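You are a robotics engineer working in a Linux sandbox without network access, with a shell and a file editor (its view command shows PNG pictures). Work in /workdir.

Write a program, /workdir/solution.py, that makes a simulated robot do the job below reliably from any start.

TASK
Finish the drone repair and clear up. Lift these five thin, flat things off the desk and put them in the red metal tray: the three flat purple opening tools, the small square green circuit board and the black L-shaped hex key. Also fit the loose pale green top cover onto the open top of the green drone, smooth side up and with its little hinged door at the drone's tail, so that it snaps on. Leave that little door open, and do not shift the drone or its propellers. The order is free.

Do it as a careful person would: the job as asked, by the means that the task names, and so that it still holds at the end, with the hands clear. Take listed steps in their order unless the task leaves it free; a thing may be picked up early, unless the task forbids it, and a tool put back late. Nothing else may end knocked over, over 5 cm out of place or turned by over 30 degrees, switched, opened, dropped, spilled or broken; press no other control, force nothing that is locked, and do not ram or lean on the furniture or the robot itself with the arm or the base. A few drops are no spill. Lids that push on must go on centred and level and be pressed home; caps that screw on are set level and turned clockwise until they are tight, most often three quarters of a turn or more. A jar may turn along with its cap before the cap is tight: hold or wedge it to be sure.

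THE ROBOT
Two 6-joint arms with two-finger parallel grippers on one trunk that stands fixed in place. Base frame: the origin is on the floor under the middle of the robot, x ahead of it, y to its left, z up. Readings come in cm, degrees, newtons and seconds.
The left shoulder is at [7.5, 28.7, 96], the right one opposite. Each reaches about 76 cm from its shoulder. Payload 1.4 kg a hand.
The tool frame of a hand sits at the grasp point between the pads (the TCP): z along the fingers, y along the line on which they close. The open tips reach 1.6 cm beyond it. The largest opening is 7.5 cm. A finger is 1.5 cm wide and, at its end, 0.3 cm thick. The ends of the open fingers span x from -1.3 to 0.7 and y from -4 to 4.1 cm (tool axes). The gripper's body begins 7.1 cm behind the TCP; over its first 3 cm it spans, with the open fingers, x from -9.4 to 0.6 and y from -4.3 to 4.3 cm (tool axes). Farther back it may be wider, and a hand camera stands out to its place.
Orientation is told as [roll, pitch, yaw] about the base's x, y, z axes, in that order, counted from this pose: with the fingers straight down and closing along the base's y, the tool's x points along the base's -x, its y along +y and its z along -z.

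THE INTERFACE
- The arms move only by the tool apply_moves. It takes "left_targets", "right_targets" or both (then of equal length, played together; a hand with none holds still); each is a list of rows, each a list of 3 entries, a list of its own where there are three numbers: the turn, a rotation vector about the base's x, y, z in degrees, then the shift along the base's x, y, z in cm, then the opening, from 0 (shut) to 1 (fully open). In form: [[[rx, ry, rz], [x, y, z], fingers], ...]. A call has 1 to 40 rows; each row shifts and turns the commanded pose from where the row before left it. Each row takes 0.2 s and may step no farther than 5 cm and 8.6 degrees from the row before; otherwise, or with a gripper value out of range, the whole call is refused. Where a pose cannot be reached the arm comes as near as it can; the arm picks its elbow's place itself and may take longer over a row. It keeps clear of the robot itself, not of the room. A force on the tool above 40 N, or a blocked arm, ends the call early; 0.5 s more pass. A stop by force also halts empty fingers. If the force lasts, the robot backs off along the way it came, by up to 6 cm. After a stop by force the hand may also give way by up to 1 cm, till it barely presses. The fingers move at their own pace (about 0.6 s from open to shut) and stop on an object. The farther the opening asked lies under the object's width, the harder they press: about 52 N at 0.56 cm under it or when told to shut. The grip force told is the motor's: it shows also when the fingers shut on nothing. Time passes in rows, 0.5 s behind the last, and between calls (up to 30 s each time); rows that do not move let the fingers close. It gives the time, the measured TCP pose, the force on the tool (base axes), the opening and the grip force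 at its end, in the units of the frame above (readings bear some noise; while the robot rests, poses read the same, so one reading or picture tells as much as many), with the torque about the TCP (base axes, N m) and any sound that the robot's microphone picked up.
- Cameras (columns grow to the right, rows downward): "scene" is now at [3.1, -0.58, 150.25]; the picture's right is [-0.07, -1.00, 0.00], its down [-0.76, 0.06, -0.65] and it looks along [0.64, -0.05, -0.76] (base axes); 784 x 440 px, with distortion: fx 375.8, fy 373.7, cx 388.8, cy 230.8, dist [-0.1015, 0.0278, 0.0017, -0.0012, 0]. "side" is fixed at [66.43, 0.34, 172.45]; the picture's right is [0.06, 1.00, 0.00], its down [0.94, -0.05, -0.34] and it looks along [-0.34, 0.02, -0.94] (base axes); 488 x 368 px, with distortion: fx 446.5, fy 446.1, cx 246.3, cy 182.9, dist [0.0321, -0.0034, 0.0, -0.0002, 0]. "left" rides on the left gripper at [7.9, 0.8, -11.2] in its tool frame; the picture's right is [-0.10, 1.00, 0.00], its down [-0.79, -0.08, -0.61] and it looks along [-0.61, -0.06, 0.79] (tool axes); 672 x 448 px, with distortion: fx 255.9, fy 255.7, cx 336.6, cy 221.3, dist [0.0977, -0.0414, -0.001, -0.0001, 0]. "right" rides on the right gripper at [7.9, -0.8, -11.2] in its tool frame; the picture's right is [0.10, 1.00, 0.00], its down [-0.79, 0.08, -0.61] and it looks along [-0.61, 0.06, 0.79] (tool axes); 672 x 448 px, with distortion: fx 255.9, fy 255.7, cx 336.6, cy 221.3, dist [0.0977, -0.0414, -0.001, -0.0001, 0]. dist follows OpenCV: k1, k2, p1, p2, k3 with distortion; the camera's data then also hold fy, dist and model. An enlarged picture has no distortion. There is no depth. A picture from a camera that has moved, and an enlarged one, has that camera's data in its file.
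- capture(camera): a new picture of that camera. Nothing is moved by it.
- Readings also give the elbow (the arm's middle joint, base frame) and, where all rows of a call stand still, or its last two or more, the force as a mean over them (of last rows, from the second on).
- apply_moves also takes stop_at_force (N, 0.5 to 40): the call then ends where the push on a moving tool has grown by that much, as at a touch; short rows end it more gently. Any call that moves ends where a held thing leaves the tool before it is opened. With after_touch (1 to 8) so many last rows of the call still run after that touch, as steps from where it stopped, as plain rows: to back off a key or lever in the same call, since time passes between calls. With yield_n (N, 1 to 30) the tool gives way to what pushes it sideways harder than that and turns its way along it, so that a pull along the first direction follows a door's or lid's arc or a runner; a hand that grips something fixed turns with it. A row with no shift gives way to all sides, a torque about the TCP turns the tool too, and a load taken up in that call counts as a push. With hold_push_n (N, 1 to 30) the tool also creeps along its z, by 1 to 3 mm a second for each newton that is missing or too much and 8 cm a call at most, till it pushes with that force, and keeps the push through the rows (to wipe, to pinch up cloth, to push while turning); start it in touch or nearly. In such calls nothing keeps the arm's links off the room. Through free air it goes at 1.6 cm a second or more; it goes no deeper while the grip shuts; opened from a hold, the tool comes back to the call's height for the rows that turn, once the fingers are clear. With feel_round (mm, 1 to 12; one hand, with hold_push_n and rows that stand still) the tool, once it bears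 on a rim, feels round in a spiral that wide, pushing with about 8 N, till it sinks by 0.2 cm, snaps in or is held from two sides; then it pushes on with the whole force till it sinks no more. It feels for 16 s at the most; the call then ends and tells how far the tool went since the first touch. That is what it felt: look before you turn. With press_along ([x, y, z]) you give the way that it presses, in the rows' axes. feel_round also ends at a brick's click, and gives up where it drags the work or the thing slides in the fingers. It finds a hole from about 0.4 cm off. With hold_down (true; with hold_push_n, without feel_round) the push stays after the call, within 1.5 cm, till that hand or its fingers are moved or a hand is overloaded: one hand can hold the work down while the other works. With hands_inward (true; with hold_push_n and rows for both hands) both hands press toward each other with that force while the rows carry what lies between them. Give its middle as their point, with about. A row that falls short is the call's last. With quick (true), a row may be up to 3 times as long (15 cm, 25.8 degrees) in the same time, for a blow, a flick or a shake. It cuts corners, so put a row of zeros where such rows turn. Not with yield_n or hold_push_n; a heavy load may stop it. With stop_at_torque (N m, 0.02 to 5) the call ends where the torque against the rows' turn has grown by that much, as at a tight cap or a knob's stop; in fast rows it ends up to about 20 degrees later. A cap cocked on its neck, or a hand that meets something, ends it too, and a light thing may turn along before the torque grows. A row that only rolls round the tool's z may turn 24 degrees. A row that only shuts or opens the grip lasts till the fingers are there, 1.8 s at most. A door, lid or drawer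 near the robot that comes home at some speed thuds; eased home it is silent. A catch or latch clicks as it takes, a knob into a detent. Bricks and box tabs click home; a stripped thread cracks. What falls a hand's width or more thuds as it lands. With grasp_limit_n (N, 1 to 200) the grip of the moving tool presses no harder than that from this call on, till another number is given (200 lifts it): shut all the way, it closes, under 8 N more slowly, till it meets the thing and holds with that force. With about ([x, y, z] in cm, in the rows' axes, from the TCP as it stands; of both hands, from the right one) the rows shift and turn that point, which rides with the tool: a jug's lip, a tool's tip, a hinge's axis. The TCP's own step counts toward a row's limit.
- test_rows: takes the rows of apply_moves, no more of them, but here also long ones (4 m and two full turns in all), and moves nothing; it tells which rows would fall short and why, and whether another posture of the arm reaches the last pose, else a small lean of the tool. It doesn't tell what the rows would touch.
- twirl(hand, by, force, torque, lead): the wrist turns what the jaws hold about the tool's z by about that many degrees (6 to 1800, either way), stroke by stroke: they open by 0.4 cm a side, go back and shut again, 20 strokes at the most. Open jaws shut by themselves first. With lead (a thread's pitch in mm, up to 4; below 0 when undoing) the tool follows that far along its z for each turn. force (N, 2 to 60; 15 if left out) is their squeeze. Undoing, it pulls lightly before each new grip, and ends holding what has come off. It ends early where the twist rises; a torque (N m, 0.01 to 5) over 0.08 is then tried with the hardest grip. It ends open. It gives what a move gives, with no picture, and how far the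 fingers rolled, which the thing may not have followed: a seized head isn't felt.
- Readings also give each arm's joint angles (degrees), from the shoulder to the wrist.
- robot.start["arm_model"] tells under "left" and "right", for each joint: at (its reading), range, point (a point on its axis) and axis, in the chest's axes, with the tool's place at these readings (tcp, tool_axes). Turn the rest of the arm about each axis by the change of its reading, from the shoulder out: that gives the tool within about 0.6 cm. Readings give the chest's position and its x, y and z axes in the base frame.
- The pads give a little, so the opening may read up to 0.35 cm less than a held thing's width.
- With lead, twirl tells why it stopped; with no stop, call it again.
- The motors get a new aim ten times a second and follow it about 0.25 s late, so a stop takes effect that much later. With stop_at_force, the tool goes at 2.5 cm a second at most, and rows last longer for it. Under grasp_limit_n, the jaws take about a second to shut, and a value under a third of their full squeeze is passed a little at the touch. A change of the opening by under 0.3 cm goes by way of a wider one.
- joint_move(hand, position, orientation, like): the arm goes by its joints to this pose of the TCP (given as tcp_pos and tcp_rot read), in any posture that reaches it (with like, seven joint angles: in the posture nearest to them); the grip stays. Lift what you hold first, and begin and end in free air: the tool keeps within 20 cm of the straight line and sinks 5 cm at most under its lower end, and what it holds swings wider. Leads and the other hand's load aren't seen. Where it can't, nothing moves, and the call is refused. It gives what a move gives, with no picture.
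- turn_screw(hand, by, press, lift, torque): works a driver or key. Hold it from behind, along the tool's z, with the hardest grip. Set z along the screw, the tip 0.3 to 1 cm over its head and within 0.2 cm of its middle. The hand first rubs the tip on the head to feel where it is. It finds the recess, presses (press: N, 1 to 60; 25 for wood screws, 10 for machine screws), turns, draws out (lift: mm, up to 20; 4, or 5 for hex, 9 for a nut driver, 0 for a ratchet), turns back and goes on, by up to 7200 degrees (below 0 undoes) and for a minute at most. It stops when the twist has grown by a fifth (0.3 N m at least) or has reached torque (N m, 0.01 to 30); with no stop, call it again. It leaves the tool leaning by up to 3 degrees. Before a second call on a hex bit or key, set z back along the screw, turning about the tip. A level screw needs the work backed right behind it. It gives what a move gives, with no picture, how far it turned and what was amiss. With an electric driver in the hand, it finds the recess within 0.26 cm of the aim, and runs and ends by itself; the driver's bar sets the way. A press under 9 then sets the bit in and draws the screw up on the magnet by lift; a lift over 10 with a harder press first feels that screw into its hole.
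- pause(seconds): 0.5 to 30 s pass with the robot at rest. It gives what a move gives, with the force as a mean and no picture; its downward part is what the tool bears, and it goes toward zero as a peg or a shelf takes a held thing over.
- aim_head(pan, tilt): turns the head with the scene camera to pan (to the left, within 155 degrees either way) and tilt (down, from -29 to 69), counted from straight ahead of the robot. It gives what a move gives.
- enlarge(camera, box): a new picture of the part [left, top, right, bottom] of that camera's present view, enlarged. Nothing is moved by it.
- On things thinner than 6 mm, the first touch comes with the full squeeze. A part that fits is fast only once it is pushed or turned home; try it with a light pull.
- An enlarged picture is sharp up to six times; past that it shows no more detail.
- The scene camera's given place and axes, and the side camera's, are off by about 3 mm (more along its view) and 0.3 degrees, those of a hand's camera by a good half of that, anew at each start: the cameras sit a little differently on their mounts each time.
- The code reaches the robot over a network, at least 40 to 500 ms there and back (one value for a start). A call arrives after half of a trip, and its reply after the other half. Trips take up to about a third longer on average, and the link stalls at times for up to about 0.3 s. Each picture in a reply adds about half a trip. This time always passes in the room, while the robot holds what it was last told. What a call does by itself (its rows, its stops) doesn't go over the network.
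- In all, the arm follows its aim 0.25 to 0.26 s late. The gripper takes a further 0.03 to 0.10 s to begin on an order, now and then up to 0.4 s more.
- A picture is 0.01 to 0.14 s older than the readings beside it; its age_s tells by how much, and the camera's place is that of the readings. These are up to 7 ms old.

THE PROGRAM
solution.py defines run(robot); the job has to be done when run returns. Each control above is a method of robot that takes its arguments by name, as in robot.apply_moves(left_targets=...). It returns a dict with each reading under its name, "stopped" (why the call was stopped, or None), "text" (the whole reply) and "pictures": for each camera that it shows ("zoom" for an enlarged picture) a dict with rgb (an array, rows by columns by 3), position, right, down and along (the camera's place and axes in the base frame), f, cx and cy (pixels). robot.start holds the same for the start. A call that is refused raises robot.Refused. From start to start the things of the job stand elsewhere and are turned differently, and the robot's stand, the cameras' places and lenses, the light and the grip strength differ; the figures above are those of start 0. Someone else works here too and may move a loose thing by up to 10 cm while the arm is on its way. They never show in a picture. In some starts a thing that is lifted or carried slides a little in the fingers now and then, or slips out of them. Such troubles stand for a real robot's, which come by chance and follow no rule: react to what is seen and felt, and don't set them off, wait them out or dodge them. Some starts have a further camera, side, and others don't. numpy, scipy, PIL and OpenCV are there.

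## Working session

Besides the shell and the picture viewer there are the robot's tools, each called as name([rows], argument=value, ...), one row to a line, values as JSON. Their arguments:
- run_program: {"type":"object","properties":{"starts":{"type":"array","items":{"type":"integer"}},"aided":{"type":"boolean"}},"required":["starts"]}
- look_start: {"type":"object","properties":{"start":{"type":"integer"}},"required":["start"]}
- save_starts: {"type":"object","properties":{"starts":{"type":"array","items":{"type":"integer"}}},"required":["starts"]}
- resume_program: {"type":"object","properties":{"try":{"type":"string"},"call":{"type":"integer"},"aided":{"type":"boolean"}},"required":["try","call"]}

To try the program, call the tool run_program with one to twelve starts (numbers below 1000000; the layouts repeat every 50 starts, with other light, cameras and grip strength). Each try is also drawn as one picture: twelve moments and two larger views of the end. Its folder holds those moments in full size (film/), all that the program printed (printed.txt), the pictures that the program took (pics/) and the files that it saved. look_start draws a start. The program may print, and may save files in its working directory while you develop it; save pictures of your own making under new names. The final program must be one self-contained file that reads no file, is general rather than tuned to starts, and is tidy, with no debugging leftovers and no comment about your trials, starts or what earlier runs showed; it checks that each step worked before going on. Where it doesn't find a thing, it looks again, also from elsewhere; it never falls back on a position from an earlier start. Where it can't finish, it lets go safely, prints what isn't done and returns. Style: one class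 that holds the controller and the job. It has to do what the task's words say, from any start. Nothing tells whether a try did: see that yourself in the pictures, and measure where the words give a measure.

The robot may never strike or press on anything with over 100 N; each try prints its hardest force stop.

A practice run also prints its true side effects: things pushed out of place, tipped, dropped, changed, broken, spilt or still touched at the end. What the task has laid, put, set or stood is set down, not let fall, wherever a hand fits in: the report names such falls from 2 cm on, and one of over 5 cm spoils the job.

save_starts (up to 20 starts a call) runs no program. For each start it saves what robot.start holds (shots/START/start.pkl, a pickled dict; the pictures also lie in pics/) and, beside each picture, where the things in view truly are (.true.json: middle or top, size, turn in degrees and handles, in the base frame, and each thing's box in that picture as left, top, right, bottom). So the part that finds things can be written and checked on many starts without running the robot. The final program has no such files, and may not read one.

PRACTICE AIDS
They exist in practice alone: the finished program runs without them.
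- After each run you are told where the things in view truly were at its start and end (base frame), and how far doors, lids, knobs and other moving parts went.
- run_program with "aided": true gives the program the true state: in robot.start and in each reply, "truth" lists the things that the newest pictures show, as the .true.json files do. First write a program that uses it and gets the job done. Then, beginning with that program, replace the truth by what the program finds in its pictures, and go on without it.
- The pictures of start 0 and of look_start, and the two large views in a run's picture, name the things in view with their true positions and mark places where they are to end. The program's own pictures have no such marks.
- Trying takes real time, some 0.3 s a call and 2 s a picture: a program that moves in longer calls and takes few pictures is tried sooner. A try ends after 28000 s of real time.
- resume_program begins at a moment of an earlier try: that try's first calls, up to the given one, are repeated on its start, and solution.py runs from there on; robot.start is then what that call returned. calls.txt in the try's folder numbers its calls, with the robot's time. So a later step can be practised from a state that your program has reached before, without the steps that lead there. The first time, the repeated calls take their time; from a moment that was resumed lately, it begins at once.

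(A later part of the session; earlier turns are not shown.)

```bash
cd /workdir && cat src/a_head.py src/d_things.py src/e_arm.py; cat xdbg.py; cat sm.py
```

```text
"""Fit the top cover on the drone and clear five flat things from the desk into the red tray.

The head camera maps the desk. The hands find their true pose on that map by the
grain of the wood, which makes up for the error in the joints' readings.
Lengths are in cm, angles in degrees, and poses are 4 x 4 matrices.
"""
import re
from itertools import chain, product
from types import SimpleNamespace

import cv2
import numpy as np
from scipy.ndimage import gaussian_filter1d
from scipy.optimize import least_squares, minimize
from scipy.spatial.transform import Rotation

DESK = 75.0                                   # height of the desk
MAP_CORNER = np.array([74.0, 58.0])           # far left corner of the map
MAP_SHAPE = (1000, 2320)
MAP_CELL = 0.05
WOOD = np.array([140.0, 115.0, 85.0])         # the colour that the desk is balanced to
DOWN = np.diag([-1.0, 1.0, -1.0])             # tool axes with the fingers straight down


def changed(record, **fields):
    return SimpleNamespace(**{**vars(record), **fields})


# ---------------------------------------------------------------- poses

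def pose(position=(0, 0, 0), turn=np.eye(3)):
    matrix = np.eye(4)
    matrix[:3, :3], matrix[:3, 3] = turn, position
    return matrix


def euler(axes, angles):
    return Rotation.from_euler(axes, angles, degrees=True).as_matrix()


def flat_pose(x, y, yaw, z=DESK):
    return pose((x, y, z), euler("z", yaw))


def apply(matrix, points):
    return np.asarray(points, float) @ matrix[:3, :3].T + matrix[:3, 3]


def inverse(matrix):
    return pose(-matrix[:3, :3].T @ matrix[:3, 3], matrix[:3, :3].T)


def turn_vector(turn):
    return Rotation.from_matrix(turn).as_rotvec(degrees=True)


def yaw_of(matrix):
    return np.degrees(np.arctan2(matrix[1, 0], matrix[0, 0]))


def wrap(angle, period=360):
    return (angle + period / 2) % period - period / 2


def nudged(matrix, step):
    """The pose shifted by step[:3] and turned by step[3:] about its own origin."""
    turn = Rotation.from_rotvec(step[3:], degrees=True).as_matrix()
    return pose(matrix[:3, 3] + step[:3], turn @ matrix[:3, :3])


def raised(matrix, height):
    return pose((0, 0, height)) @ matrix


def difference(goal, now):
    """The step that nudged() needs to get from now to goal."""
    return np.r_[goal[:3, 3] - now[:3, 3], turn_vector(goal[:3, :3] @ now[:3, :3].T)]


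def distance(goal, now):
    """How far apart two poses are, ten degrees counting as a cm."""
    return np.linalg.norm(difference(goal, now) * [1, 1, 1, 0.1, 0.1, 0.1])


# ---------------------------------------------------------------- the flat things
# Each has a colour, the outline of that colour, any further part, how skewed a pinch it bears,
# places to pinch it (x, y, the direction square to the pinch, the width there) and places to slide it by.

def flat_thing(colour, height, outline, pinches, touches, skew=0, blade=(), rolls=False):
    corners = np.array(outline, np.float32)
    grid = slab((-6, 6), (-4, 4), (0, 0), 0.1)
    depth = np.array([cv2.pointPolygonTest(corners, (float(x), float(y)), True) for x, y, _ in grid])
    steel = slab(*blade, (0, 0), 0.3) if blade else np.zeros((0, 3))
    return SimpleNamespace(colour=colour, height=height, pinches=pinches, touches=touches, skew=skew, blade=steel, rolls=rolls,
                           inside=grid[(depth > 0.04) & (depth < 0.55)][::3], around=grid[np.abs(depth + 0.35) < 0.1][::3],
                           body=np.r_[trace([np.c_[np.r_[corners, corners[:1]], np.zeros(len(corners) + 1)]], 0.5)[0],
                                      np.c_[corners, np.zeros(len(corners))], grid[depth > 0.6][::53], steel[::2]])


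THINGS = {
    "hex key": flat_thing("steel", 0.5, [(4.75, 3.35), (4.25, 3.35), (4.25, 0.7), (3.8, 0.25), (-4.75, 0.25), (-4.75, -0.25),
                                   (4.05, -0.25), (4.75, 0.45)],
                          [(1.0, 0, 0, 0.5), (-0.4, 0, 0, 0.5), (2.0, 0, 0, 0.5)], [(1.0, 0), (-1.5, 0), (2.5, 0)], skew=9),
    "wedge": flat_thing("purple", 0.4, [(4.25, 0.27), (-1.8, 0.82), (-3.0, 0.75), (-4.27, 0.43), (-4.15, -1.02), (4.3, -0.27)],
                        [(-2.5, 0, 0, 1.65), (-2.0, 0, 0, 1.65), (-2.9, -0.05, 0, 1.65)], [(-2.0, 0), (0, 0), (2.0, 0)], skew=3),
    "pry tool": flat_thing("purple", 0.4, [(4.35, 0), (3.7, 0.38), (-3.7, 0.38), (-4.35, 0), (-3.7, -0.38), (3.7, -0.38)],
                           [(0, 0, 0, 0.75), (1.3, 0, 0, 0.75), (-1.3, 0, 0, 0.75)], [(0, 0)], rolls=True),
    "case opener": flat_thing("purple", 0.4, [(3.2, 1.07), (-0.85, 1.07), (-0.85, -1.07), (3.55, -1.07)],
                              [(0.6, 0, 0, 2.15), (1.6, 0, 0, 2.15)], [(0.6, 0), (2.0, 0)], skew=3, blade=((-3.6, -1.0), (-0.6, 0.6))),
    "board": flat_thing("green", 0.3, [(2.4, 2.2), (-2.4, 2.2), (-2.4, -2.2), (2.4, -2.2)],
                        [(0, 0, 0, 4.4), (0, 0, 90, 4.8)], [(0, 0)]),
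}
THINGS["cover"] = SimpleNamespace(height=1.3, skew=0, pinches=[(-1.52, 0.4, 0, 5.4)], touches=[(-1.5, 0.4)], rolls=False,
                                  body=np.r_[trace(COVER_EDGE + COVER_DOOR, 0.5)[0], slab((-6, 5), (-1.5, 1.5), (1, 1), 0.8)])
OVER = pose(turn=np.diag([1.0, -1.0, -1.0]))               # turns a flat thing on its back


def on_desk(place):
    return place[2, 3] < DESK + 1.5


def laid_flat(place, height):
    return flat_pose(*place[:2, 3], yaw_of(place), height) @ (OVER if place[2, 2] < 0 else np.eye(4))


def thing_layers(name):
    thing = THINGS[name]
    layers = [(thing.colour, thing.inside, 1.0), (thing.colour, thing.around, -1.0)]
    if len(thing.blade):
        return [(colour, points, 0.85 * weight) for colour, points, weight in layers] + [("grey", thing.blade, 0.15)]
    if name == "hex key":                                  # its short arm tells it from tweezers and cables
        return [(colour, points[part], 0.5 * weight) for colour, points, weight in layers
                for part in (points[:, 1] > 0.8, points[:, 1] <= 0.8)]
    return layers


def fit_thing(name, view, guess, visible=0.3):
    """Refine the pose of a thing. Also gives how well it matches (1 at best), if such a share is visible."""
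    if name == "cover":
        return fit_cover([view], guess, NEARLY_LEVEL)
    height = guess[2, 3] - DESK + 0.3
    top, layers = colour_masks(view, guess[:3, 3], 8, height, 1), thing_layers(name)

    def placed(step):
        return nudged(guess, np.r_[step[:2], 0, 0, 0, 10 * step[2]])

    def misfit(step):
        total = weights = 0
        for colour, points, weight in layers:
            pixels = project(top, apply(raised(placed(step), 0.3), points))
            total += weight * np.nan_to_num(sample(top.masks[colour], pixels)).mean()
            weights += abs(weight) * np.nan_to_num(sample(top.masks["seen"], pixels)).mean() / 2
        return -total / max(weights, visible) + 0.01 * np.sum(step ** 2)

    fit = minimize(misfit, np.zeros(3), method="Nelder-Mead",
                   options={"initial_simplex": np.r_[np.zeros((1, 3)), 0.25 * np.eye(3)], "xatol": 0.01})
    return placed(fit.x), -fit.fun


def find_thing(name, view, centre, radius, height=0.0):
    """Search for a thing; a flat one may lie either way up."""
    if name == "cover":
        return find_cover(view, centre, radius, height)
    top = colour_masks(view, centre, radius, height + 0.3, 2)
    symmetric = name in ("board", "pry tool")
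    fits = []
    for side in (np.eye(4),) if symmetric else (np.eye(4), OVER):
        layers = [(colour, apply(side, points), weight) for colour, points, weight in thing_layers(name)]
        guess = best_match(top, layers, range(0, 180 if symmetric else 360, 6), 6.5)[1]
        fits.append(fit_thing(name, view, raised(guess, height) @ side, 0.8))
    return better(*fits)


# ---------------------------------------------------------------- arms

LEAST_BEND = 40                                            # of the elbow; a straighter arm is unsteady


def make_arm(start, hand):
    model, chest = start["arm_model"][hand], np.array(start["chest position"])
    axes = np.array(model["axis"], float)
    used = np.linalg.norm(axes, axis=1) > 0.5
    tool = Rotation.from_matrix(np.array(model["tool_axes"]).T).as_matrix()
    ranges = np.array(model["range"], float)[used]
    ranges[2, 0] = LEAST_BEND
    return SimpleNamespace(used=used, at=np.array(model["at"])[used], range=ranges,
                           points=np.array(model["point"])[used] + chest, tool=pose(model["tcp"] + chest, tool),
                           axes=axes[used] / np.linalg.norm(axes[used], axis=1, keepdims=True))


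def forward(arm, joints):
    """Tool poses for rows of joint angles, and each joint's axis and a point on it."""
    joints = np.atleast_2d(joints)
    frame, axes, points = np.tile(np.eye(4), (len(joints), 1, 1)), [], []
    for angles, at, axis, point in zip(joints.T, arm.at, arm.axes, arm.points):
        axes.append(frame[:, :3, :3] @ axis)
        points.append(frame[:, :3, :3] @ point + frame[:, :3, 3])
        link = np.tile(np.eye(4), (len(joints), 1, 1))
        link[:, :3, :3] = Rotation.from_rotvec((angles - at)[:, None] * axis, degrees=True).as_matrix()
        link[:, :3, 3] = point - link[:, :3, :3] @ point
        frame = frame @ link
    return frame @ arm.tool, np.stack(axes, 1), np.stack(points, 1)


def solve(arm, goals, near=None, margin=3.0, lever=20):
    """Joint angles for tool poses, and which of them are within reach. Turns count as arcs of the lever."""
    goals = np.reshape(goals, (-1, 4, 4))
    low, high = (arm.range + (margin, -margin)).T
    if near is None:
        bearing = np.degrees(np.arctan2(goals[:, 1, 3] - arm.points[0, 1], goals[:, 0, 3] - arm.points[0, 0]))
        yaw = np.degrees(np.arctan2(-goals[:, 0, 1], goals[:, 1, 1]))
        joints = np.tile([0, 45, 75, 50, 90, 0.0], (len(goals), 1))
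        joints[:, 0] = arm.axes[0, 2] * bearing
        joints[:, 5] = np.clip(-arm.axes[0, 2] * wrap(yaw - bearing), -110, 110)
    else:
        joints = near + np.zeros((len(goals), 6))
    misses, busy = np.full(len(goals), np.inf), np.arange(len(goals))
    for count in range(30):
        tools, axes, points = forward(arm, joints[busy])
        turn = Rotation.from_matrix(goals[busy, :3, :3] @ tools[:, :3, :3].transpose(0, 2, 1)).as_rotvec()
        error = np.c_[goals[busy, :3, 3] - tools[:, :3, 3], lever * turn]
        rates = np.concatenate([np.cross(axes, tools[:, None, :3, 3] - points), lever * axes], 2)
        for _ in range(2):                                 # the second time without joints that stand at a stop
            step = np.linalg.solve(rates @ rates.transpose(0, 2, 1) + np.eye(6), rates @ error[..., None])[..., 0]
            rates[np.where(step > 0, joints[busy] >= high, joints[busy] <= low)] = 0
        joints[busy] = np.clip(joints[busy] + np.degrees(step).clip(-20, 20), low, high)
        miss = np.linalg.norm(error, axis=1)
        gaining = (miss > 0.003) & ((count < 6) | (miss < 0.97 * misses[busy]))
        misses[busy] = miss
        busy = busy[gaining]
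        if not len(busy):
            break
    return joints, misses < 0.05


def calibrated(arm, sightings):
    """The arm with its joints' zeros set to fit pairs of read angles and true tool poses."""
    joints = np.array([angles for angles, _ in sightings])
    truth = np.array([tool for _, tool in sightings])

    def misses(offsets):
        tools = forward(arm, joints + offsets)[0]
        turns = turn_vector(truth[:, :3, :3] @ tools[:, :3, :3].transpose(0, 2, 1))
        return np.r_[(truth - tools)[:, :3, 3].ravel(), 0.3 * turns.ravel(), 0.2 * offsets]

    return changed(arm, at=arm.at - least_squares(misses, np.zeros(6)).x)


def route(arm, start, goal, pace):
    """Joint angles that take the tool along a straight line at about so many cm a row, leaning it if need be."""
    end = solve(arm, goal, margin=0.5)[0][0]
    first = forward(arm, start)[0][0]
    step = difference(goal, first)
    count = int(np.ceil(max(np.linalg.norm(step[:3]) / pace, np.abs(end - start).max() / 6))) + 1
    shares = np.sin(np.r_[0.3, 1:count + 1][:, None] / count * np.pi / 2) ** (2 if pace > 2 else 1)
    joints = start + shares * (end - start)
    tools = forward(arm, joints)[0]
    tools[:, :3, 3] = first[:3, 3] + shares * step[:3]
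    joints = solve(arm, tools, joints, 0.5, 6)[0]
    if np.linalg.norm((forward(arm, joints)[0] - tools)[:, :3, 3], axis=1).max() > 1:
        raise RuntimeError("the way leads out of the arm's reach")
    return joints


import pickle, time
np.set_printoptions(precision=2,suppress=True,linewidth=170)
def pp(T): return ' '.join('%.2f'%x for x in T[:3,3])+' | '+' '.join('%.1f'%x for x in Rotation.from_matrix(T[:3,:3]).as_euler('xyz',degrees=True))
def tp(T):
    a=Rotation.from_matrix(T[:3,:3]@DOWN).as_euler('ZYX',degrees=True); return ' '.join('%.2f'%x for x in apply(T,(0,0,TIP)))+' h%.0f t%.0f s%.0f'%(a[0],-a[1],a[2])
def fmt(x):
    if isinstance(x,np.ndarray) and x.shape==(4,4): return '['+pp(x)+']'
    if isinstance(x,SimpleNamespace):
        if x.shift is not None: return 'SLIDE '+tp(x.tool)+' by '+str(x.shift)
        if not hasattr(x,'end'): return tp(x.tool)
        return '%s op%.1f cost %.1f/%.1f -> %s'%(tp(x.tool),x.opening,x.cost,x.total,tp(x.end))
    if isinstance(x,(float,np.floating)): return '%.2f'%x
    return str(x)
class X(DroneRepair):
    n=0
    def save(s,name,v):
        w=SimpleNamespace(**{k:x for k,x in vars(v).items() if k!='grain'}); w.rgb=v.rgb.clip(0,255).astype(np.uint8); pickle.dump(w,open(name+'.v','wb'))
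    def note(s,*a):
        with open('log.txt','a') as f: print('%4.0f L%02d'%(s.state['t'],s.n),*[fmt(x) for x in a],file=f)
    def survey(s):
        super().survey(); s.save('chart%02d'%s.n,s.chart)
    def look(s,h):
        before=s.tool(h); s.n+=1
        v=super().look(h); v.tool=s.tool(h); v.joints=s.joints(h); v.before=before; v.held=s.held and dict(vars(s.held)); v.tray=s.tray; v.drone=s.drone; v.loose=dict(s.loose); v.width=s.width(h); v.hand=h
        s.save('l%02d'%s.n,v); return v
    def send(s,h,*a,**k):
        try: super().send(h,*a,**k)
        finally:
            if s.state.get('heard') or s.state['stopped']: s.note('EVENT',s.state.get('heard'),s.state['stopped'],tp(s.tool(h)))
def run(robot):
    t=time.process_time(); s=X(robot); s.run(); print('snapped',s.snapped,'t',s.state['t'],'cpu %.0f'%(time.process_time()-t))
def _drag(s,h,shift):
    a=s.tool(h); d=DroneRepair.drag(s,h,shift); s.note('drag',shift,d,tp(a),'->',tp(s.tool(h)),'lag',s.lag[h]); return d
X.drag=_drag
import sys,glob,re
# summary of the logs of a run: only what is unusual
for d in sorted(glob.glob('runs/'+sys.argv[1]+'*'),key=lambda d:int(d.split('start')[1])):
    print('==',d); 
    try: L=open(d+'/log.txt').read().splitlines()
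    except: continue
    for l in L:
        w=l.split(); k=w[2]; m=re.search(r' (-?\d\.\d\d)( \[| True| False|$)',l); sc=float(m.group(1)) if m else 1
        show= k in('SETBACK','UNLOCATED','search') or k=='EVENT' and 'snap' not in l or 'SLIDE' in l or k in('spot','stock','drone','tray','arms','seated') and sc<0.62 or k in('hold','in') and sc<0.42
        if len(sys.argv)>2 and re.search(sys.argv[2],l): show=True
        if show: print(re.sub(r'; the commanded.*one','',l)[:140])
```

```bash
cd /workdir && sed -n 1,200p runs/036_start20/log.txt | cut -c1-190 | sed -n 1,75p; ls runs/036_start20 runs/036_start20/film
```

```text
   6 L00 stock tray 0.77 [57.07 -0.52 75.02 | -0.1 0.5 168.2]
   6 L00 stock drone 0.96 [45.23 16.80 75.01 | -0.1 0.2 -178.3]
   6 L00 stock case opener 1.00 [62.40 -26.00 75.00 | 0.0 0.0 -138.0]
   6 L00 stock board 0.98 [42.83 -35.73 75.00 | 0.0 0.0 13.2]
   6 L00 stock wedge 0.97 [51.60 -15.64 75.00 | 0.0 0.0 56.8]
   6 L00 stock pry tool 0.95 [60.22 -17.81 75.00 | 0.0 0.0 168.4]
   6 L00 stock cover 0.84 [52.80 30.44 75.00 | -0.0 0.0 -87.8]
   6 L00 stock hex key 0.79 [45.57 -27.03 75.00 | 0.0 0.0 78.6]
  44 L01 plan hex key right 45.70 -26.34 75.15 h-101 t20 s0 op2.3 cost 1.6/3.2 -> 55.36 0.63 76.05 h15 t30 s0
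  53 L02 spot hex key 0.87 [45.58 -27.02 75.00 | 0.0 0.0 78.8]
  60 L03 spot hex key 0.93 [45.55 -27.04 75.00 | 0.0 0.0 78.3]
  65 L03 touch hex key [45.64 -25.80 76.55 | -179.8 20.2 78.4]
  66 L03 shut hex key 0.45 [45.86 -25.82 76.55 | 179.8 20.3 78.3]
  66 L04 hold hex key 0.94 [-0.00 -0.03 -0.00 | 0.0 0.0 -1.0]
  70 L05 hold hex key 0.94 [0.05 0.07 0.00 | -0.0 0.0 0.2]
  78 L06 hold hex key 0.93 [0.16 -0.05 0.03 | -0.2 0.0 1.3]
  78 L06 tray 0.69 [-0.01 0.06 0.00 | -0.0 -0.1 0.0]
  78 L06 berth 1.64 [54.74 0.33 77.36 | 180.0 30.0 -165.0]
  83 L07 hold hex key 0.74 [0.05 -0.21 0.01 | -0.5 0.0 2.9]
  83 L07 tray 0.68 [0.11 -0.02 0.01 | 0.0 0.1 0.3]
  95 L08 in tray hex key 0.60 [0.03 0.31 -1.18 | 1.2 -10.3 -4.1]
  95 L08 plan wedge right 50.41 -17.46 75.15 h57 t20 s-0 op3.5 cost 1.6/2.8 -> 56.12 -0.80 75.71 h15 t30 s0
 102 L09 spot wedge 0.98 [51.61 -15.84 75.00 | 0.0 0.0 56.8]
 112 L10 spot wedge 0.97 [51.58 -15.90 75.00 | 0.0 0.0 56.8]
 117 L10 touch wedge [50.12 -18.20 76.53 | 179.9 19.7 -123.4]
 118 L10 shut wedge 1.61 [50.28 -18.09 76.55 | -179.8 20.5 -123.4]
 118 L11 hold wedge 0.98 [0.03 -0.12 -0.00 | -0.0 0.0 -3.1]
 122 L12 hold wedge 0.98 [0.05 -0.03 0.00 | -0.0 0.0 0.8]
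 127 L13 hold wedge 1.14 [-0.24 0.10 0.04 | -0.1 0.0 -0.5]
 127 L13 tray 0.81 [-0.10 -0.01 0.01 | -0.2 -0.1 -0.1]
 127 L13 berth 1.21 [55.66 -1.07 77.03 | 180.0 30.0 -165.0]
 136 L14 hold wedge 1.26 [-0.14 0.04 0.02 | 0.4 -0.0 2.3]
 136 L14 tray 0.78 [0.15 -0.00 0.01 | 0.1 0.0 -0.0]
 141 L14 EVENT None stopped in row 4 (right hand): the held thing left the tool; the commanded pose is now the measured one 56.54 -0.81 76.12 h15 t30 s0
 141 L14 SETBACK the right arm stopped in row 4 (right hand): the held thing left the tool; the commanded pose is now the measured one
 150 L14 stock tray 0.76 [57.07 -0.51 75.02 | -0.1 0.5 168.2]
 150 L14 stock drone 0.96 [45.23 16.80 75.01 | -0.1 0.2 -178.3]
 150 L14 stock case opener 1.00 [62.40 -25.99 75.00 | 0.0 0.0 -138.0]
 150 L14 stock board 0.98 [42.84 -35.73 75.00 | 0.0 0.0 13.1]
 150 L14 stock pry tool 0.96 [60.22 -17.81 75.00 | 0.0 0.0 168.4]
 150 L14 stock cover 0.83 [52.80 30.44 75.00 | -0.0 0.0 -87.8]
 150 L14 stock wedge 0.63 [60.22 -17.94 75.00 | 180.0 0.0 166.5]
 150 L14 plan pry tool right 60.51 -17.87 75.22 h-12 t30 s0 op2.5 cost 2.4/3.6 -> 58.34 -1.16 76.23 h30 t40 s0
 184 L15 spot pry tool 0.95 [60.20 -17.83 75.00 | 0.0 0.0 168.4]
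 195 L16 spot pry tool 0.96 [60.18 -17.84 75.00 | 0.0 0.0 168.0]
 203 L16 touch pry tool [59.65 -17.84 76.45 | -179.9 29.7 167.9]
 205 L16 shut pry tool 0.77 [59.99 -17.78 76.46 | 179.7 30.8 167.7]
 205 L17 hold pry tool 0.93 [-0.04 0.05 -0.00 | -0.0 -0.0 1.3]
 208 L18 hold pry tool 0.84 [0.01 0.05 -0.00 | -0.0 -0.0 -0.4]
 214 L19 hold pry tool 0.82 [2.23 0.06 0.38 | 0.5 -0.0 -3.1]
 214 L19 tray 0.95 [0.00 -0.02 0.01 | -0.1 -0.1 -0.7]
 214 L19 berth 0.90 [59.33 -0.16 77.37 | -180.0 40.0 -158.0]
 220 L20 hold pry tool 0.94 [0.25 -0.10 0.04 | -1.5 0.1 8.9]
 220 L20 tray 0.81 [0.06 0.00 0.03 | -0.1 -0.0 0.9]
 235 L21 in tray pry tool 0.67 [-1.89 -0.39 -1.71 | -1.9 11.5 169.7]
 235 L21 plan case opener right 62.17 -26.20 75.22 h42 t30 s-0 op4.0 cost 2.4/4.7 -> 54.89 -0.28 76.33 h60 t30 s0
 242 L22 spot case opener 0.96 [62.47 -26.07 75.00 | 0.0 0.0 -138.5]
 252 L23 spot case opener 0.94 [62.48 -26.06 75.00 | 0.0 0.0 -138.5]
 260 L23 touch case opener [61.49 -26.77 76.53 | 179.6 29.8 -138.7]
 262 L23 shut case opener 2.04 [61.91 -26.64 76.55 | -179.9 31.0 -138.4]
 262 L24 hold case opener 0.89 [-0.09 0.17 -0.00 | 0.0 -0.0 -1.5]
 265 L25 hold case opener 0.75 [0.21 -0.12 -0.00 | 0.0 -0.1 3.8]
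 271 L26 hold case opener 1.10 [0.15 -0.04 -0.00 | -0.0 -0.0 -0.8]
 271 L26 tray 0.83 [-0.22 -0.01 0.05 | 0.0 0.2 0.3]
 271 L26 berth 2.45 [54.92 -0.42 77.67 | -180.0 30.0 -128.0]
 279 L27 hold case opener 0.96 [-0.05 0.17 0.00 | -0.0 0.0 -4.8]
 279 L27 tray 0.95 [0.01 -0.02 -0.03 | 0.1 -0.3 -0.1]
 288 L28 in tray case opener 0.80 [-0.29 0.32 -0.79 | -0.1 0.3 3.2]
 288 L28 plan board right 43.14 -35.66 75.22 h13 t30 s0 op6.2 cost 2.4/5.9 -> 59.48 -1.23 76.82 h60 t40 s-0
 296 L29 spot board 0.96 [42.76 -35.87 75.00 | 0.0 0.0 13.2]
 305 L30 spot board 0.95 [42.68 -35.91 75.00 | 0.0 0.0 13.4]
 314 L30 touch board [42.05 -36.00 76.44 | 179.9 29.9 -166.6]
 316 L30 shut board 4.29 [43.16 -36.03 76.48 | -179.4 32.5 -166.0]
 316 L31 hold board 0.68 [0.62 -0.21 -0.03 | -0.1 0.0 -1.6]
 323 L32 hold board 0.72 [-0.01 0.03 0.00 | -0.0 0.0 -0.8]
runs/036_start20:
calls.txt
chart00.v
chart14.v
chart46.v
chart47.v
chart60.v
chart61.v
chart62.v
chart63.v
chart64.v
chart77.v
film
film.png
l01.v
l02.v
l03.v
l04.v
l05.v
l06.v
l07.v
l08.v
l09.v
l10.v
l11.v
l12.v
l13.v
l14.v
l15.v
l16.v
l17.v
l18.v
l19.v
l20.v
l21.v
l22.v
l23.v
l24.v
l25.v
l26.v
l27.v
l28.v
l29.v
l30.v
l31.v
l32.v
l33.v
l34.v
l35.v
l36.v
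l37.v
l38.v
l39.v
l40.v
l41.v
l42.v
l43.v
l44.v
l45.v
l46.v
l47.v
l48.v
l49.v
l50.v
l51.v
l52.v
l53.v
l54.v
l55.v
l56.v
l57.v
l58.v
l59.v
l60.v
l61.v
l62.v
l63.v
l64.v
l65.v
l66.v
l67.v
l68.v
l69.v
l70.v
l71.v
l72.v
l73.v
l74.v
l75.v
l76.v
l77.v
log.txt
pics
printed.txt
solution.py

runs/036_start20/film:
00_0s.png
01_65s.png
02_89s.png
03_131s.png
04_184s.png
05_260s.png
06_333s.png
07_461s.png
08_547s.png
09_737s.png
10_861s.png
11_922s.png
```

```bash
cd /workdir && cat src/b_cam.py src/c_shapes.py
```

```text
# ---------------------------------------------------------------- cameras

def make_view(picture):
    axes = Rotation.from_matrix(np.array([picture["right"], picture["down"], picture["along"]]).T)
    lens = np.array([[picture["f"], 0, picture["cx"]],
                     [0, picture.get("fy", picture["f"]), picture["cy"]], [0, 0, 1.0]])
    return SimpleNamespace(rgb=np.asarray(picture["rgb"], np.float32), lens=lens, hidden=None, on_red=False,
                           pose=pose(picture["position"], axes.as_matrix()),
                           dist=np.array(picture.get("dist", np.zeros(5)), float))


def project(view, points):
    local = apply(inverse(view.pose), points)
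    depth = np.maximum(local[..., 2], 1e-3)
    x, y = local[..., 0] / depth, local[..., 1] / depth
    k1, k2, p1, p2 = view.dist[:4]
    r2 = np.minimum(x * x + y * y, 2.6)
    radial = 1 + k1 * r2 + k2 * r2 * r2
    x, y = (x * radial + 2 * p1 * x * y + p2 * (r2 + 2 * x * x),
            y * radial + p1 * (r2 + 2 * y * y) + 2 * p2 * x * y)
    return np.stack([view.lens[0, 0] * x + view.lens[0, 2], view.lens[1, 1] * y + view.lens[1, 2]], -1)


def sight_lines(view, pixels):
    flat = cv2.undistortPoints(np.asarray(pixels, float).reshape(-1, 1, 2), view.lens, view.dist)
    return np.c_[flat.reshape(-1, 2), np.ones(len(flat))]


def on_plane(camera, lines, height=DESK):
    rays = lines @ camera[:3, :3].T
    return camera[:3, 3] + rays * ((height - camera[2, 3]) / rays[:, 2])[:, None]


def to_world(view, pixels, height=DESK):
    return on_plane(view.pose, sight_lines(view, pixels), height)


def top_view(views, corner, shape, cell, height=DESK):
    """Views from one place, redrawn as one that looks straight down; far is up and left is left."""
    eye = views[0].pose[:3, 3]
    focal = (eye[2] - height) / cell
    lens = np.array([[focal, 0, (corner[1] - eye[1]) / cell], [0, focal, (corner[0] - eye[0]) / cell], [0, 0, 1]])
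    rows, columns = np.meshgrid(np.arange(1.5, shape[0], 4), np.arange(1.5, shape[1], 4), indexing="ij")
    grid = np.stack([corner[0] - cell * rows, corner[1] - cell * columns, np.full_like(rows, height)], -1)
    total, weights = np.zeros((*shape, 3), np.float32), np.zeros(shape, np.float32)
    for view in views:
        source = cv2.resize(project(view, grid).astype(np.float32), shape[::-1])
        u, v = source[..., 0], source[..., 1]
        high, wide = view.rgb.shape[:2]
        weight = np.clip(np.minimum(np.minimum(u, wide - 2 - u), np.minimum(v, high - 2 - v)) - 1, 0, 40) ** 2
        if view.hidden is not None:
            weight *= cv2.remap(view.hidden, source, None, cv2.INTER_NEAREST) == 0
        total += cv2.remap(view.rgb, source, None, cv2.INTER_CUBIC) * weight[..., None]
        weights += weight
    rgb = np.maximum(total / np.maximum(weights, 1e-6)[..., None], 0)
    return SimpleNamespace(rgb=rgb, seen=weights > 0, lens=lens, dist=np.zeros(5), cell=cell, hidden=None,
                           on_red=False, pose=pose(eye, [[0, -1, 0], [-1, 0, 0], [0, 0, -1]]))


def patch(views, centre, radius, cell, height=DESK):
    size = 4 * round(radius / cell / 2)
    return top_view(views, np.asarray(centre[:2]) + size * cell / 2, (size, size), cell, height)


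def sample(image, pixels):
    pixels = np.asarray(pixels, np.float32)
    values = cv2.remap(image, pixels.reshape(len(pixels), -1, 2), None, cv2.INTER_LINEAR, borderValue=np.nan)
    return values.reshape(pixels.shape[:-1] + image.shape[2:])


def hiding(view, solids):
    """A copy of the view in which convex solids, given by points, are blanked out."""
    hidden = np.zeros(view.rgb.shape[:2], np.uint8) if view.hidden is None else view.hidden.copy()
    for solid in solids:
        pixels = project(view, solid).clip(-9000, 9000).round().astype(np.int32)
        cv2.fillConvexPoly(hidden, cv2.convexHull(pixels), 1)
    return changed(view, hidden=hidden)


def grain(rgb):
    grey = np.log(cv2.cvtColor(rgb, cv2.COLOR_RGB2GRAY) + 8)
    return np.clip(cv2.GaussianBlur(grey, (0, 0), 1.0) - cv2.GaussianBlur(grey, (0, 0), 4), -0.1, 0.1)


def match_grain(view, chart, search, stride, half=24):
    """Pairs of pixels in the view and places on the desk that show the same grain."""
    ahead = to_world(view, [[view.lens[0, 2], view.lens[1, 2] * 0.7]])[0]
    top = patch([view], ahead, 18, MAP_CELL)
    texture = grain(top.rgb)
    offset = np.round(project(chart, to_world(top, [[0, 0]]))[0]).astype(int)
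    here, there = [], []
    for row in range(half + 4, len(texture) - half - 4, stride):
        for column in range(half + 4, len(texture) - half - 4, stride):
            box = np.s_[row - half:row + half, column - half:column + half]
            u, v = offset + (column, row) - half - search
            reach = 2 * (half + search)
            window = chart.grain[max(v, 0):max(v + reach, 0), max(u, 0):max(u + reach, 0)]
            if not top.seen[box].all() or min(window.shape) < 2 * half + 4:
                continue
            score = cv2.matchTemplate(window, texture[box], cv2.TM_CCOEFF_NORMED)
            _, best, _, (i, j) = cv2.minMaxLoc(score)
            if best > 0.3 and 0 < j < score.shape[0] - 1 and 0 < i < score.shape[1] - 1:
                sides = np.array([[score[j, i - 1], score[j - 1, i]], [score[j, i + 1], score[j + 1, i]]])
                fine = 0.5 * (sides[0] - sides[1]) / (sides.sum(0) - 2 * best - 1e-9)
                u, v = max(u, 0) + i + half, max(v, 0) + j + half
                if chart.bare[v, u]:
                    there.append(fine + (u, v))
                    here.append((column, row))
    if len(here) < 8:
        return np.zeros((0, 2)), np.zeros((0, 3))
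    return project(view, to_world(top, here)), to_world(chart, there)


def locate(view, chart, stride, searches=((60, 0.15), (6, 0.05))):
    """The view's true pose and the gain that matches its colours to the map, or None."""
    guess, view = view.pose, changed(view)
    for search, tolerance in searches:
        pixels, places = match_grain(view, chart, search, stride)
        good = np.zeros(0, bool)
        if len(pixels):
            lines = sight_lines(view, pixels)
            good = cv2.findHomography(lines[:, :2], places[:, :2], cv2.RANSAC, tolerance, maxIters=5000)[1].ravel() > 0
        if good.sum() < 14:
            return None
        start = view.pose
        fit = least_squares(lambda step: (on_plane(nudged(start, step), lines[good]) - places[good])[:, :2].ravel(),
                            np.zeros(6), loss="soft_l1", f_scale=0.02)
        view.pose = nudged(start, fit.x)
    if fit.fun.std() > 0.04 or np.linalg.norm(difference(view.pose, guess)[3:]) > 10:
        return None
    ratio = sample(chart.rgb, project(chart, places[good])) / (sample(view.rgb, pixels[good]) + 1)
    return view.pose, np.nanmedian(ratio, axis=0).astype(np.float32)


def make_chart(views):
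    chart = top_view(views, MAP_CORNER, MAP_SHAPE, MAP_CELL)
    chart.rgb *= (WOOD / np.median(chart.rgb[340:660:4, ::4].reshape(-1, 3), axis=0)).astype(np.float32)
    chart.grain = grain(chart.rgb)
    chart.bare = cv2.blur(np.float32(colours(chart.rgb)["wood"]), (48, 48)) > 0.5
    chart.hidden = cv2.dilate(np.uint8(~chart.seen), np.ones((5, 5)))
    return chart


# ---------------------------------------------------------------- shapes
# The drone and its cover are described with x toward the nose, y to the left and z above the desk.

DRONE_RIM = [
    [(-6.01, -3.26, 2.7), (-4.48, -3.34, 2.8), (-3.47, -2.32, 3.11), (0.42, -2.35, 3.12)],
    [(2.9, -3.14, 3.36), (4.14, -2.99, 3.51), (5.37, -2.84, 3.51), (6.05, -2.47, 3.5), (6.71, -1.8, 3.55),
     (6.81, -1.14, 3.54), (6.9, 1.0, 3.55), (6.67, 1.94, 3.58), (6.04, 2.64, 3.57), (5.47, 2.96, 3.57),
     (4.18, 3.16, 3.48), (2.93, 3.33, 3.33)],
    [(0.39, 2.6, 3.11), (-1.37, 2.31, 3.11), (-3.38, 2.27, 3.11), (-4.44, 3.33, 2.83), (-5.78, 3.24, 2.74)],
    [(-5.46, 1.92, 3.29), (-5.51, -1.78, 3.31)]]
DRONE_ARMS = [[(2.1, 3.3, 3.1), (4.2, 8.4, 3.5)], [(2.1, -3.3, 3.1), (4.2, -8.4, 3.5)],
              [(-4.7, 3.9, 1.6), (-8.4, 8.8, 1.7)], [(-4.5, -3.9, 1.6), (-8.2, -8.9, 1.7)]]
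DRONE_MOTORS = [[(4.35, 8.8, 4.7), (4.4, 9.0, 0.3)], [(4.35, -8.8, 4.7), (4.4, -9.0, 0.3)],
                [(-8.57, 8.95, 2.6), (-8.57, 8.95, 1.7)], [(-8.32, -9.17, 2.6), (-8.32, -9.17, 1.7)]]
DRONE_BLADES = [[(4.5, 9.2, 5.1), (1.5, 4.8, 5.0)], [(4.7, 8.3, 5.3), (1.1, 4.1, 5.2)],
                [(4.3, -8.6, 5.2), (9.3, -8.0, 5.1)], [(4.9, -9.3, 5.2), (4.8, -14.5, 5.1)],
                [(-8.0, 9.2, 3.1), (-7.6, 3.7, 3.0)], [(-8.7, 8.6, 3.1), (-10.7, 3.9, 3.1)],
                [(-8.4, -9.0, 3.1), (-3.0, -9.6, 3.0)], [(-8.0, -9.9, 3.1), (-9.2, -15.0, 3.0)]]
COVER_EDGE = [
    [(-5.79, -2.05, 0.48), (-4.85, -3.42, 0.1), (-3.74, -3.44, 0.1), (-2.53, -2.34, 0.27), (-1.32, -2.34, 0.21),
     (-0.33, -2.53, 0.2), (0.76, -3.56, 0.14), (2.56, -3.47, 0.06), (4.2, -3.06, 0.12), (5.79, -2.19, 0.25),
     (6.26, -1.0, 0.33), (6.24, 0.69, 0.4), (6.05, 2.3, 0.42), (4.97, 3.15, 0.4), (2.6, 3.48, 0.37),
     (0.8, 3.5, 0.42), (-0.18, 2.54, 0.37)],
    [(-0.01, 3.17, 0.45), (-2.43, 3.23, 0.48), (-3.74, 4.51, 0.49), (-5.25, 4.4, 0.46)]]
COVER_DOOR = [[(-6.01, 2.38, 1.48), (-6.59, 2.55, 1.53), (-8.41, 2.51, 1.67), (-8.65, 2.35, 1.62),
               (-8.49, -1.6, 1.54), (-8.36, -2.11, 1.45), (-6.57, -1.91, 1.38), (-6.13, -1.82, 1.36)]]
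COVER_FROM_TAIL = [                           # its silhouette as seen from low behind
    [(-5.75, -2.14, 0.47), (-4.84, -3.45, 0.1), (-3.29, -3.22, 0.6), (-1.47, -2.28, 0.63), (-0.47, -2.48, 0.3),
     (0.83, -3.59, 0.14), (3.17, -3.28, 0.38), (4.96, -2.66, 0.59), (5.73, -1.42, 1.04), (6.28, 1.61, 0.97),
     (5.66, 2.91, 0.74), (4.06, 3.24, 0.52), (2.38, 3.48, 0.37), (0.9, 3.54, 0.42), (0.28, 3.08, 0.44)],
    [(-0.15, 3.16, 0.44), (-2.3, 3.24, 0.44), (-3.51, 4.53, 0.53), (-5.15, 4.45, 0.43)],
    [(-7.66, 2.53, 1.53), (-8.24, 2.62, 1.59), (-8.59, 2.3, 1.33), (-8.62, 0.15, 1.29), (-8.45, -1.89, 1.24),
     (-8.12, -2.08, 1.51), (-6.69, -1.93, 1.4)]]
TRAY_HALF = np.array([6.15, 4.94])            # to the middle of the rim
TRAY_HEIGHT = 3.35
TRAY_FLOOR = 0.2
TRAY_RIM = [[(a * x, a * y, TRAY_HEIGHT) for x, y in side] for a in (1, -1)
            for side in (((TRAY_HALF[0], -4), (TRAY_HALF[0], 4)), ((5.2, TRAY_HALF[1]), (-5.2, TRAY_HALF[1])))]


def trace(lines, step=0.25):
    """Points along polylines, and the direction of the line at each."""
    points, directions = [], []
    for line in lines:
        line = np.array(line, float)
        for start, span in zip(line, np.diff(line, axis=0)):
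            length = np.linalg.norm(span)
            count = max(1, round(length / step))
            points += [start + span * (i + 0.5) / count for i in range(count)]
            directions += [span / length] * count
    return np.array(points), np.array(directions)


def slab(xs, ys, zs, step=0.5):
    """Points that fill a box."""
    axes = [np.linspace(low, high, 1 + int(np.ceil((high - low) / step))) for low, high in (xs, ys, zs)]
    return np.stack(np.meshgrid(*axes, indexing="ij"), -1).reshape(-1, 3)


def colours(rgb, on_red=False):
    """Masks of the colours that matter, in a picture balanced to the wood. The tray dims them."""
    r, g, b = np.moveaxis(np.log(cv2.GaussianBlur(rgb, (0, 0), 1.0).clip(0) + 5), -1, 0)
    dark = (np.maximum(r, g) < 4.0) & (g - r > -0.4)
    thin = cv2.morphologyEx(b - r, cv2.MORPH_TOPHAT, np.ones((11, 11), np.uint8))
    return {"steel": (thin > 0.1) & (g < 4.5) & (g - r > -0.7) & (b - g < 0.1),
            "pale": (g - r > 0.02) & (g - r < 0.24) & (b - g < -0.1) & (g > 4.0),
            "green": (g - r > -0.03) & (b - g < -0.02) & (on_red | (g > 3.5)),
            "purple": (r - g > 0.13) & (b - g > 0.1 * (r - g)) & (r > (3.2 if on_red else 3.5)),
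            "red": (g - r < -0.55) & (b - g < 0.08) & (r > 3.4),
            "blue": (b - r > 0.3) & (g > r),
            "wood": (np.abs(g - r + 0.2) < 0.1) & (np.abs(b - g + 0.3) < 0.12) & (r > 4.2),
            "grey": dark | (np.abs(g - r) < 0.17) & (np.abs(b - g) < 0.19),
            "dark": dark}


def greenness(rgb):
    return rgb[..., 1] - 0.82 * rgb[..., 0]


def whiteness(rgb):
    return 0.5 * np.ascontiguousarray(rgb[..., 2])


def best_match(top, layers, yaws, radius):
    """The flat pose at which points agree best with colour masks; layers are (colour, points, weight)."""
    height = top.pose[2, 3] - top.lens[0, 0] * top.cell
    half = int(radius / top.cell)
    best = (-np.inf, None)
    for yaw in yaws:
        kernels = {colour: np.zeros((2 * half + 1, 2 * half + 1), np.float32) for colour, _, _ in layers}
        for colour, points, weight in layers:
            cells = np.round(half - (points @ euler("z", yaw).T)[:, :2] / top.cell).astype(int)
            np.add.at(kernels[colour], (cells[:, 0], cells[:, 1]), weight / len(cells))
        score = sum(cv2.filter2D(top.masks[colour], -1, kernel, borderType=cv2.BORDER_CONSTANT)
                    for colour, kernel in kernels.items())
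        _, value, _, pixel = cv2.minMaxLoc(score)
        if value > best[0]:
            best = (value, flat_pose(*to_world(top, [pixel], height)[0, :2], yaw))
    return best


def colour_masks(view, centre, radius, height, shrink=3):
    """Soft colour masks of a part of the desk as seen from above, in cells of shrink mm."""
    fine = patch([view], centre, radius, 0.1, DESK + height)
    seen = cv2.erode(np.uint8(fine.seen), np.ones((3, 3), np.uint8)) > 0
    masks = {colour: cv2.GaussianBlur((mask & seen).astype(np.float32), (0, 0), 0.55 * shrink + 0.3)
             for colour, mask in dict(colours(fine.rgb, view.on_red), seen=seen).items()}
    return SimpleNamespace(lens=fine.lens / [[shrink], [shrink], [1]], dist=fine.dist, pose=fine.pose, cell=0.1 * shrink,
                           masks={colour: mask[::shrink, ::shrink].copy() for colour, mask in masks.items()})


def better(*fits):
    """Of pairs of a pose and its score, the best."""
    return max(fits, key=lambda fit: fit[1])


def find_line(view, image, points, directions, reach, ridge):
    """Where a ridge or a falling edge crosses each point's normal: pixel, normal in 1/cm, strength."""
    pixels = project(view, points)
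    along = project(view, points + 0.05 * directions) - pixels
    along /= np.linalg.norm(along, axis=1, keepdims=True) + 1e-9
    normal = np.c_[-along[:, 1], along[:, 0]]
    scale = view.lens[0, 0] / apply(inverse(view.pose), points)[:, 2:]
    steps = np.arange(-reach - 0.1, reach + 0.105, 0.01)
    across = pixels[:, None] + (normal * scale)[:, None] * steps[:, None]
    profile = np.mean([sample(image, across + (side * along * scale)[:, None]) for side in (-0.06, 0, 0.06)], 0)
    if ridge:
        response = -40 * gaussian_filter1d(profile, 4, order=2, mode="nearest")
    else:
        response = -7.5 * gaussian_filter1d(profile, 3, order=1, mode="nearest")
    response = np.nan_to_num(response)[:, 10:-10]
    peak, strength = response.argmax(1), response.max(1)
    strength[(peak == 0) | (peak == response.shape[1] - 1) | np.isnan(profile).any(1)] = 0
    return pixels + normal * scale * steps[10:-10][peak, None], normal / scale, strength


def fit_lines(views, lines, feature, ridge, guess, stiffness, reaches=(0.5, 0.3, 0.15, 0.1), all_round=True):
    """Fit the pose of polylines to the views. Also gives the share of them that the pictures bear out."""
    model, model_directions = trace(lines)
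    images = [feature(view.rgb) if view.hidden is None else np.where(view.hidden, np.float32("nan"), feature(view.rgb))
              for view in views]
    step = np.zeros(6)
    for reach in reaches:
        now = nudged(guess, step)
        points, directions = apply(now, model), model_directions @ now[:3, :3].T
        found, expected = [], 0
        for view, image in zip(views, images):
            pixels, normals, strength = find_line(view, image, points, directions, reach, ridge)
            sight = view.pose[:3, 3] - points
            facing = np.sum(np.cross(directions, now[:3, 2]) * sight, 1) / np.linalg.norm(sight, axis=1)
            shown = (all_round | (facing > -0.35)) & ~np.isnan(sample(image, project(view, points)))
            use = shown & (strength > 3)
            found.append((view, model[use], pixels[use], normals[use]))
            expected += shown.sum()

        def misses(trial):
            moved = nudged(guess, trial)
            return np.concatenate([np.sum((project(view, apply(moved, part)) - pixels) * normals, 1)
                                   for view, part, pixels, normals in found])

        def cost(trial):
            soft = max(0.025, reach / 5)
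            miss = misses(trial) / soft
            return np.r_[soft * np.sign(miss) * np.sqrt(np.log1p(miss ** 2)), trial * stiffness]

        step = least_squares(cost, step, max_nfev=15).x
    return nudged(guess, step), np.sum(np.abs(misses(step)) < 0.06) / max(expected, 40)


ON_DESK = np.array([0.01, 0.01, 2, 0.3, 0.3, 0.002])       # stiffness of a fit, per cm and per degree
NEARLY_LEVEL = np.array([0.01, 0.01, 0.1, 0.02, 0.02, 0.002])


def fit_drone(views, guess, stiffness=ON_DESK, **more):
    return fit_lines(views, DRONE_RIM, greenness, True, guess, stiffness, **more)


def fit_cover(views, guess, stiffness=ON_DESK, **more):
    ahead, side, up = apply(inverse(guess), views[0].pose[:3, 3])
    from_tail = -ahead > max(1.3 * up, 3 * abs(side))
    lines = COVER_FROM_TAIL if from_tail else COVER_EDGE + COVER_DOOR
    return fit_lines(views, lines, greenness, False, guess, stiffness, all_round=from_tail, **more)


def find_drone(view, centre, radius):
    top = colour_masks(view, centre, radius, 3.0)
    inside = slab((-4.5, 5.5), (-1.5, 1.5), (0, 0))
    beside = np.r_[slab((-2.5, 0), (4.5, 7), (0, 0)), slab((-2.5, 0), (-7, -4.5), (0, 0)), slab((9, 10), (-3, 3), (0, 0))]
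    layers = [("pale", trace(DRONE_RIM + DRONE_ARMS)[0], 1), ("pale", np.r_[inside, beside], -1),
              ("dark", inside, 0.4)]
    guess = best_match(top, layers, range(0, 360, 4), 13)[1]
    return better(*[fit_drone([view], guess @ flat_pose(0, 0, yaw, 0)) for yaw in (0, -3, 3, 180)])


def arms_shown(view, drone):
    """The share of the drone's arms in view that are seen where its pose puts them."""
    pixels = project(view, apply(drone, trace(DRONE_ARMS, 0.1)[0]))
    pale = sample(np.where(view.hidden, np.float32("nan"), np.float32(colours(view.rgb)["green"])), pixels)
    return np.nansum(pale) / max(np.isfinite(pale).sum(), 30)


def find_cover(view, centre, radius, height=0.0):
    top = colour_masks(view, centre, radius, height + 0.5)
    points, directions = trace(COVER_EDGE + COVER_DOOR)
    outward = np.cross(directions, (0, 0, 1))
    layers = [("pale", np.r_[points - 0.4 * outward, slab((-7, 5), (-1.5, 1.5), (0, 0))], 1),
              ("pale", points + 0.6 * outward, -1)]
    score, guess = best_match(top, layers, range(0, 360, 5), 11)
    found, share = fit_cover([view], raised(guess, height))
    return found, share * (score > 0.5)


def fit_tray(view, guess):
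    return fit_lines([view], TRAY_RIM, whiteness, True, guess, ON_DESK, (0.9, 0.5, 0.2, 0.1))


def find_tray(view, centre, radius):
    top = colour_masks(view, centre, radius, TRAY_HEIGHT)
    rim = trace(TRAY_RIM)[0]
    layers = [("red", np.r_[rim * 0.88, slab((-5, 5), (-4, 4), (0, 0), 1.0)], 1), ("red", rim, -0.6),
              ("red", rim * 1.6, -0.3)]
    score, guess = best_match(top, layers, range(0, 180, 4), 13)
    found, share = fit_tray(view, guess)
    if share < 0.8:                                        # shadows along its walls can pass for the rim
        found, share = better(*[fit_tray(view, pose((x, y, 0)) @ guess) for x in (-2.4, -1.2, 0, 1.2, 2.4) for y in (-1.2, 0, 1.2)])
    return found, share * (score > 0.3)
```

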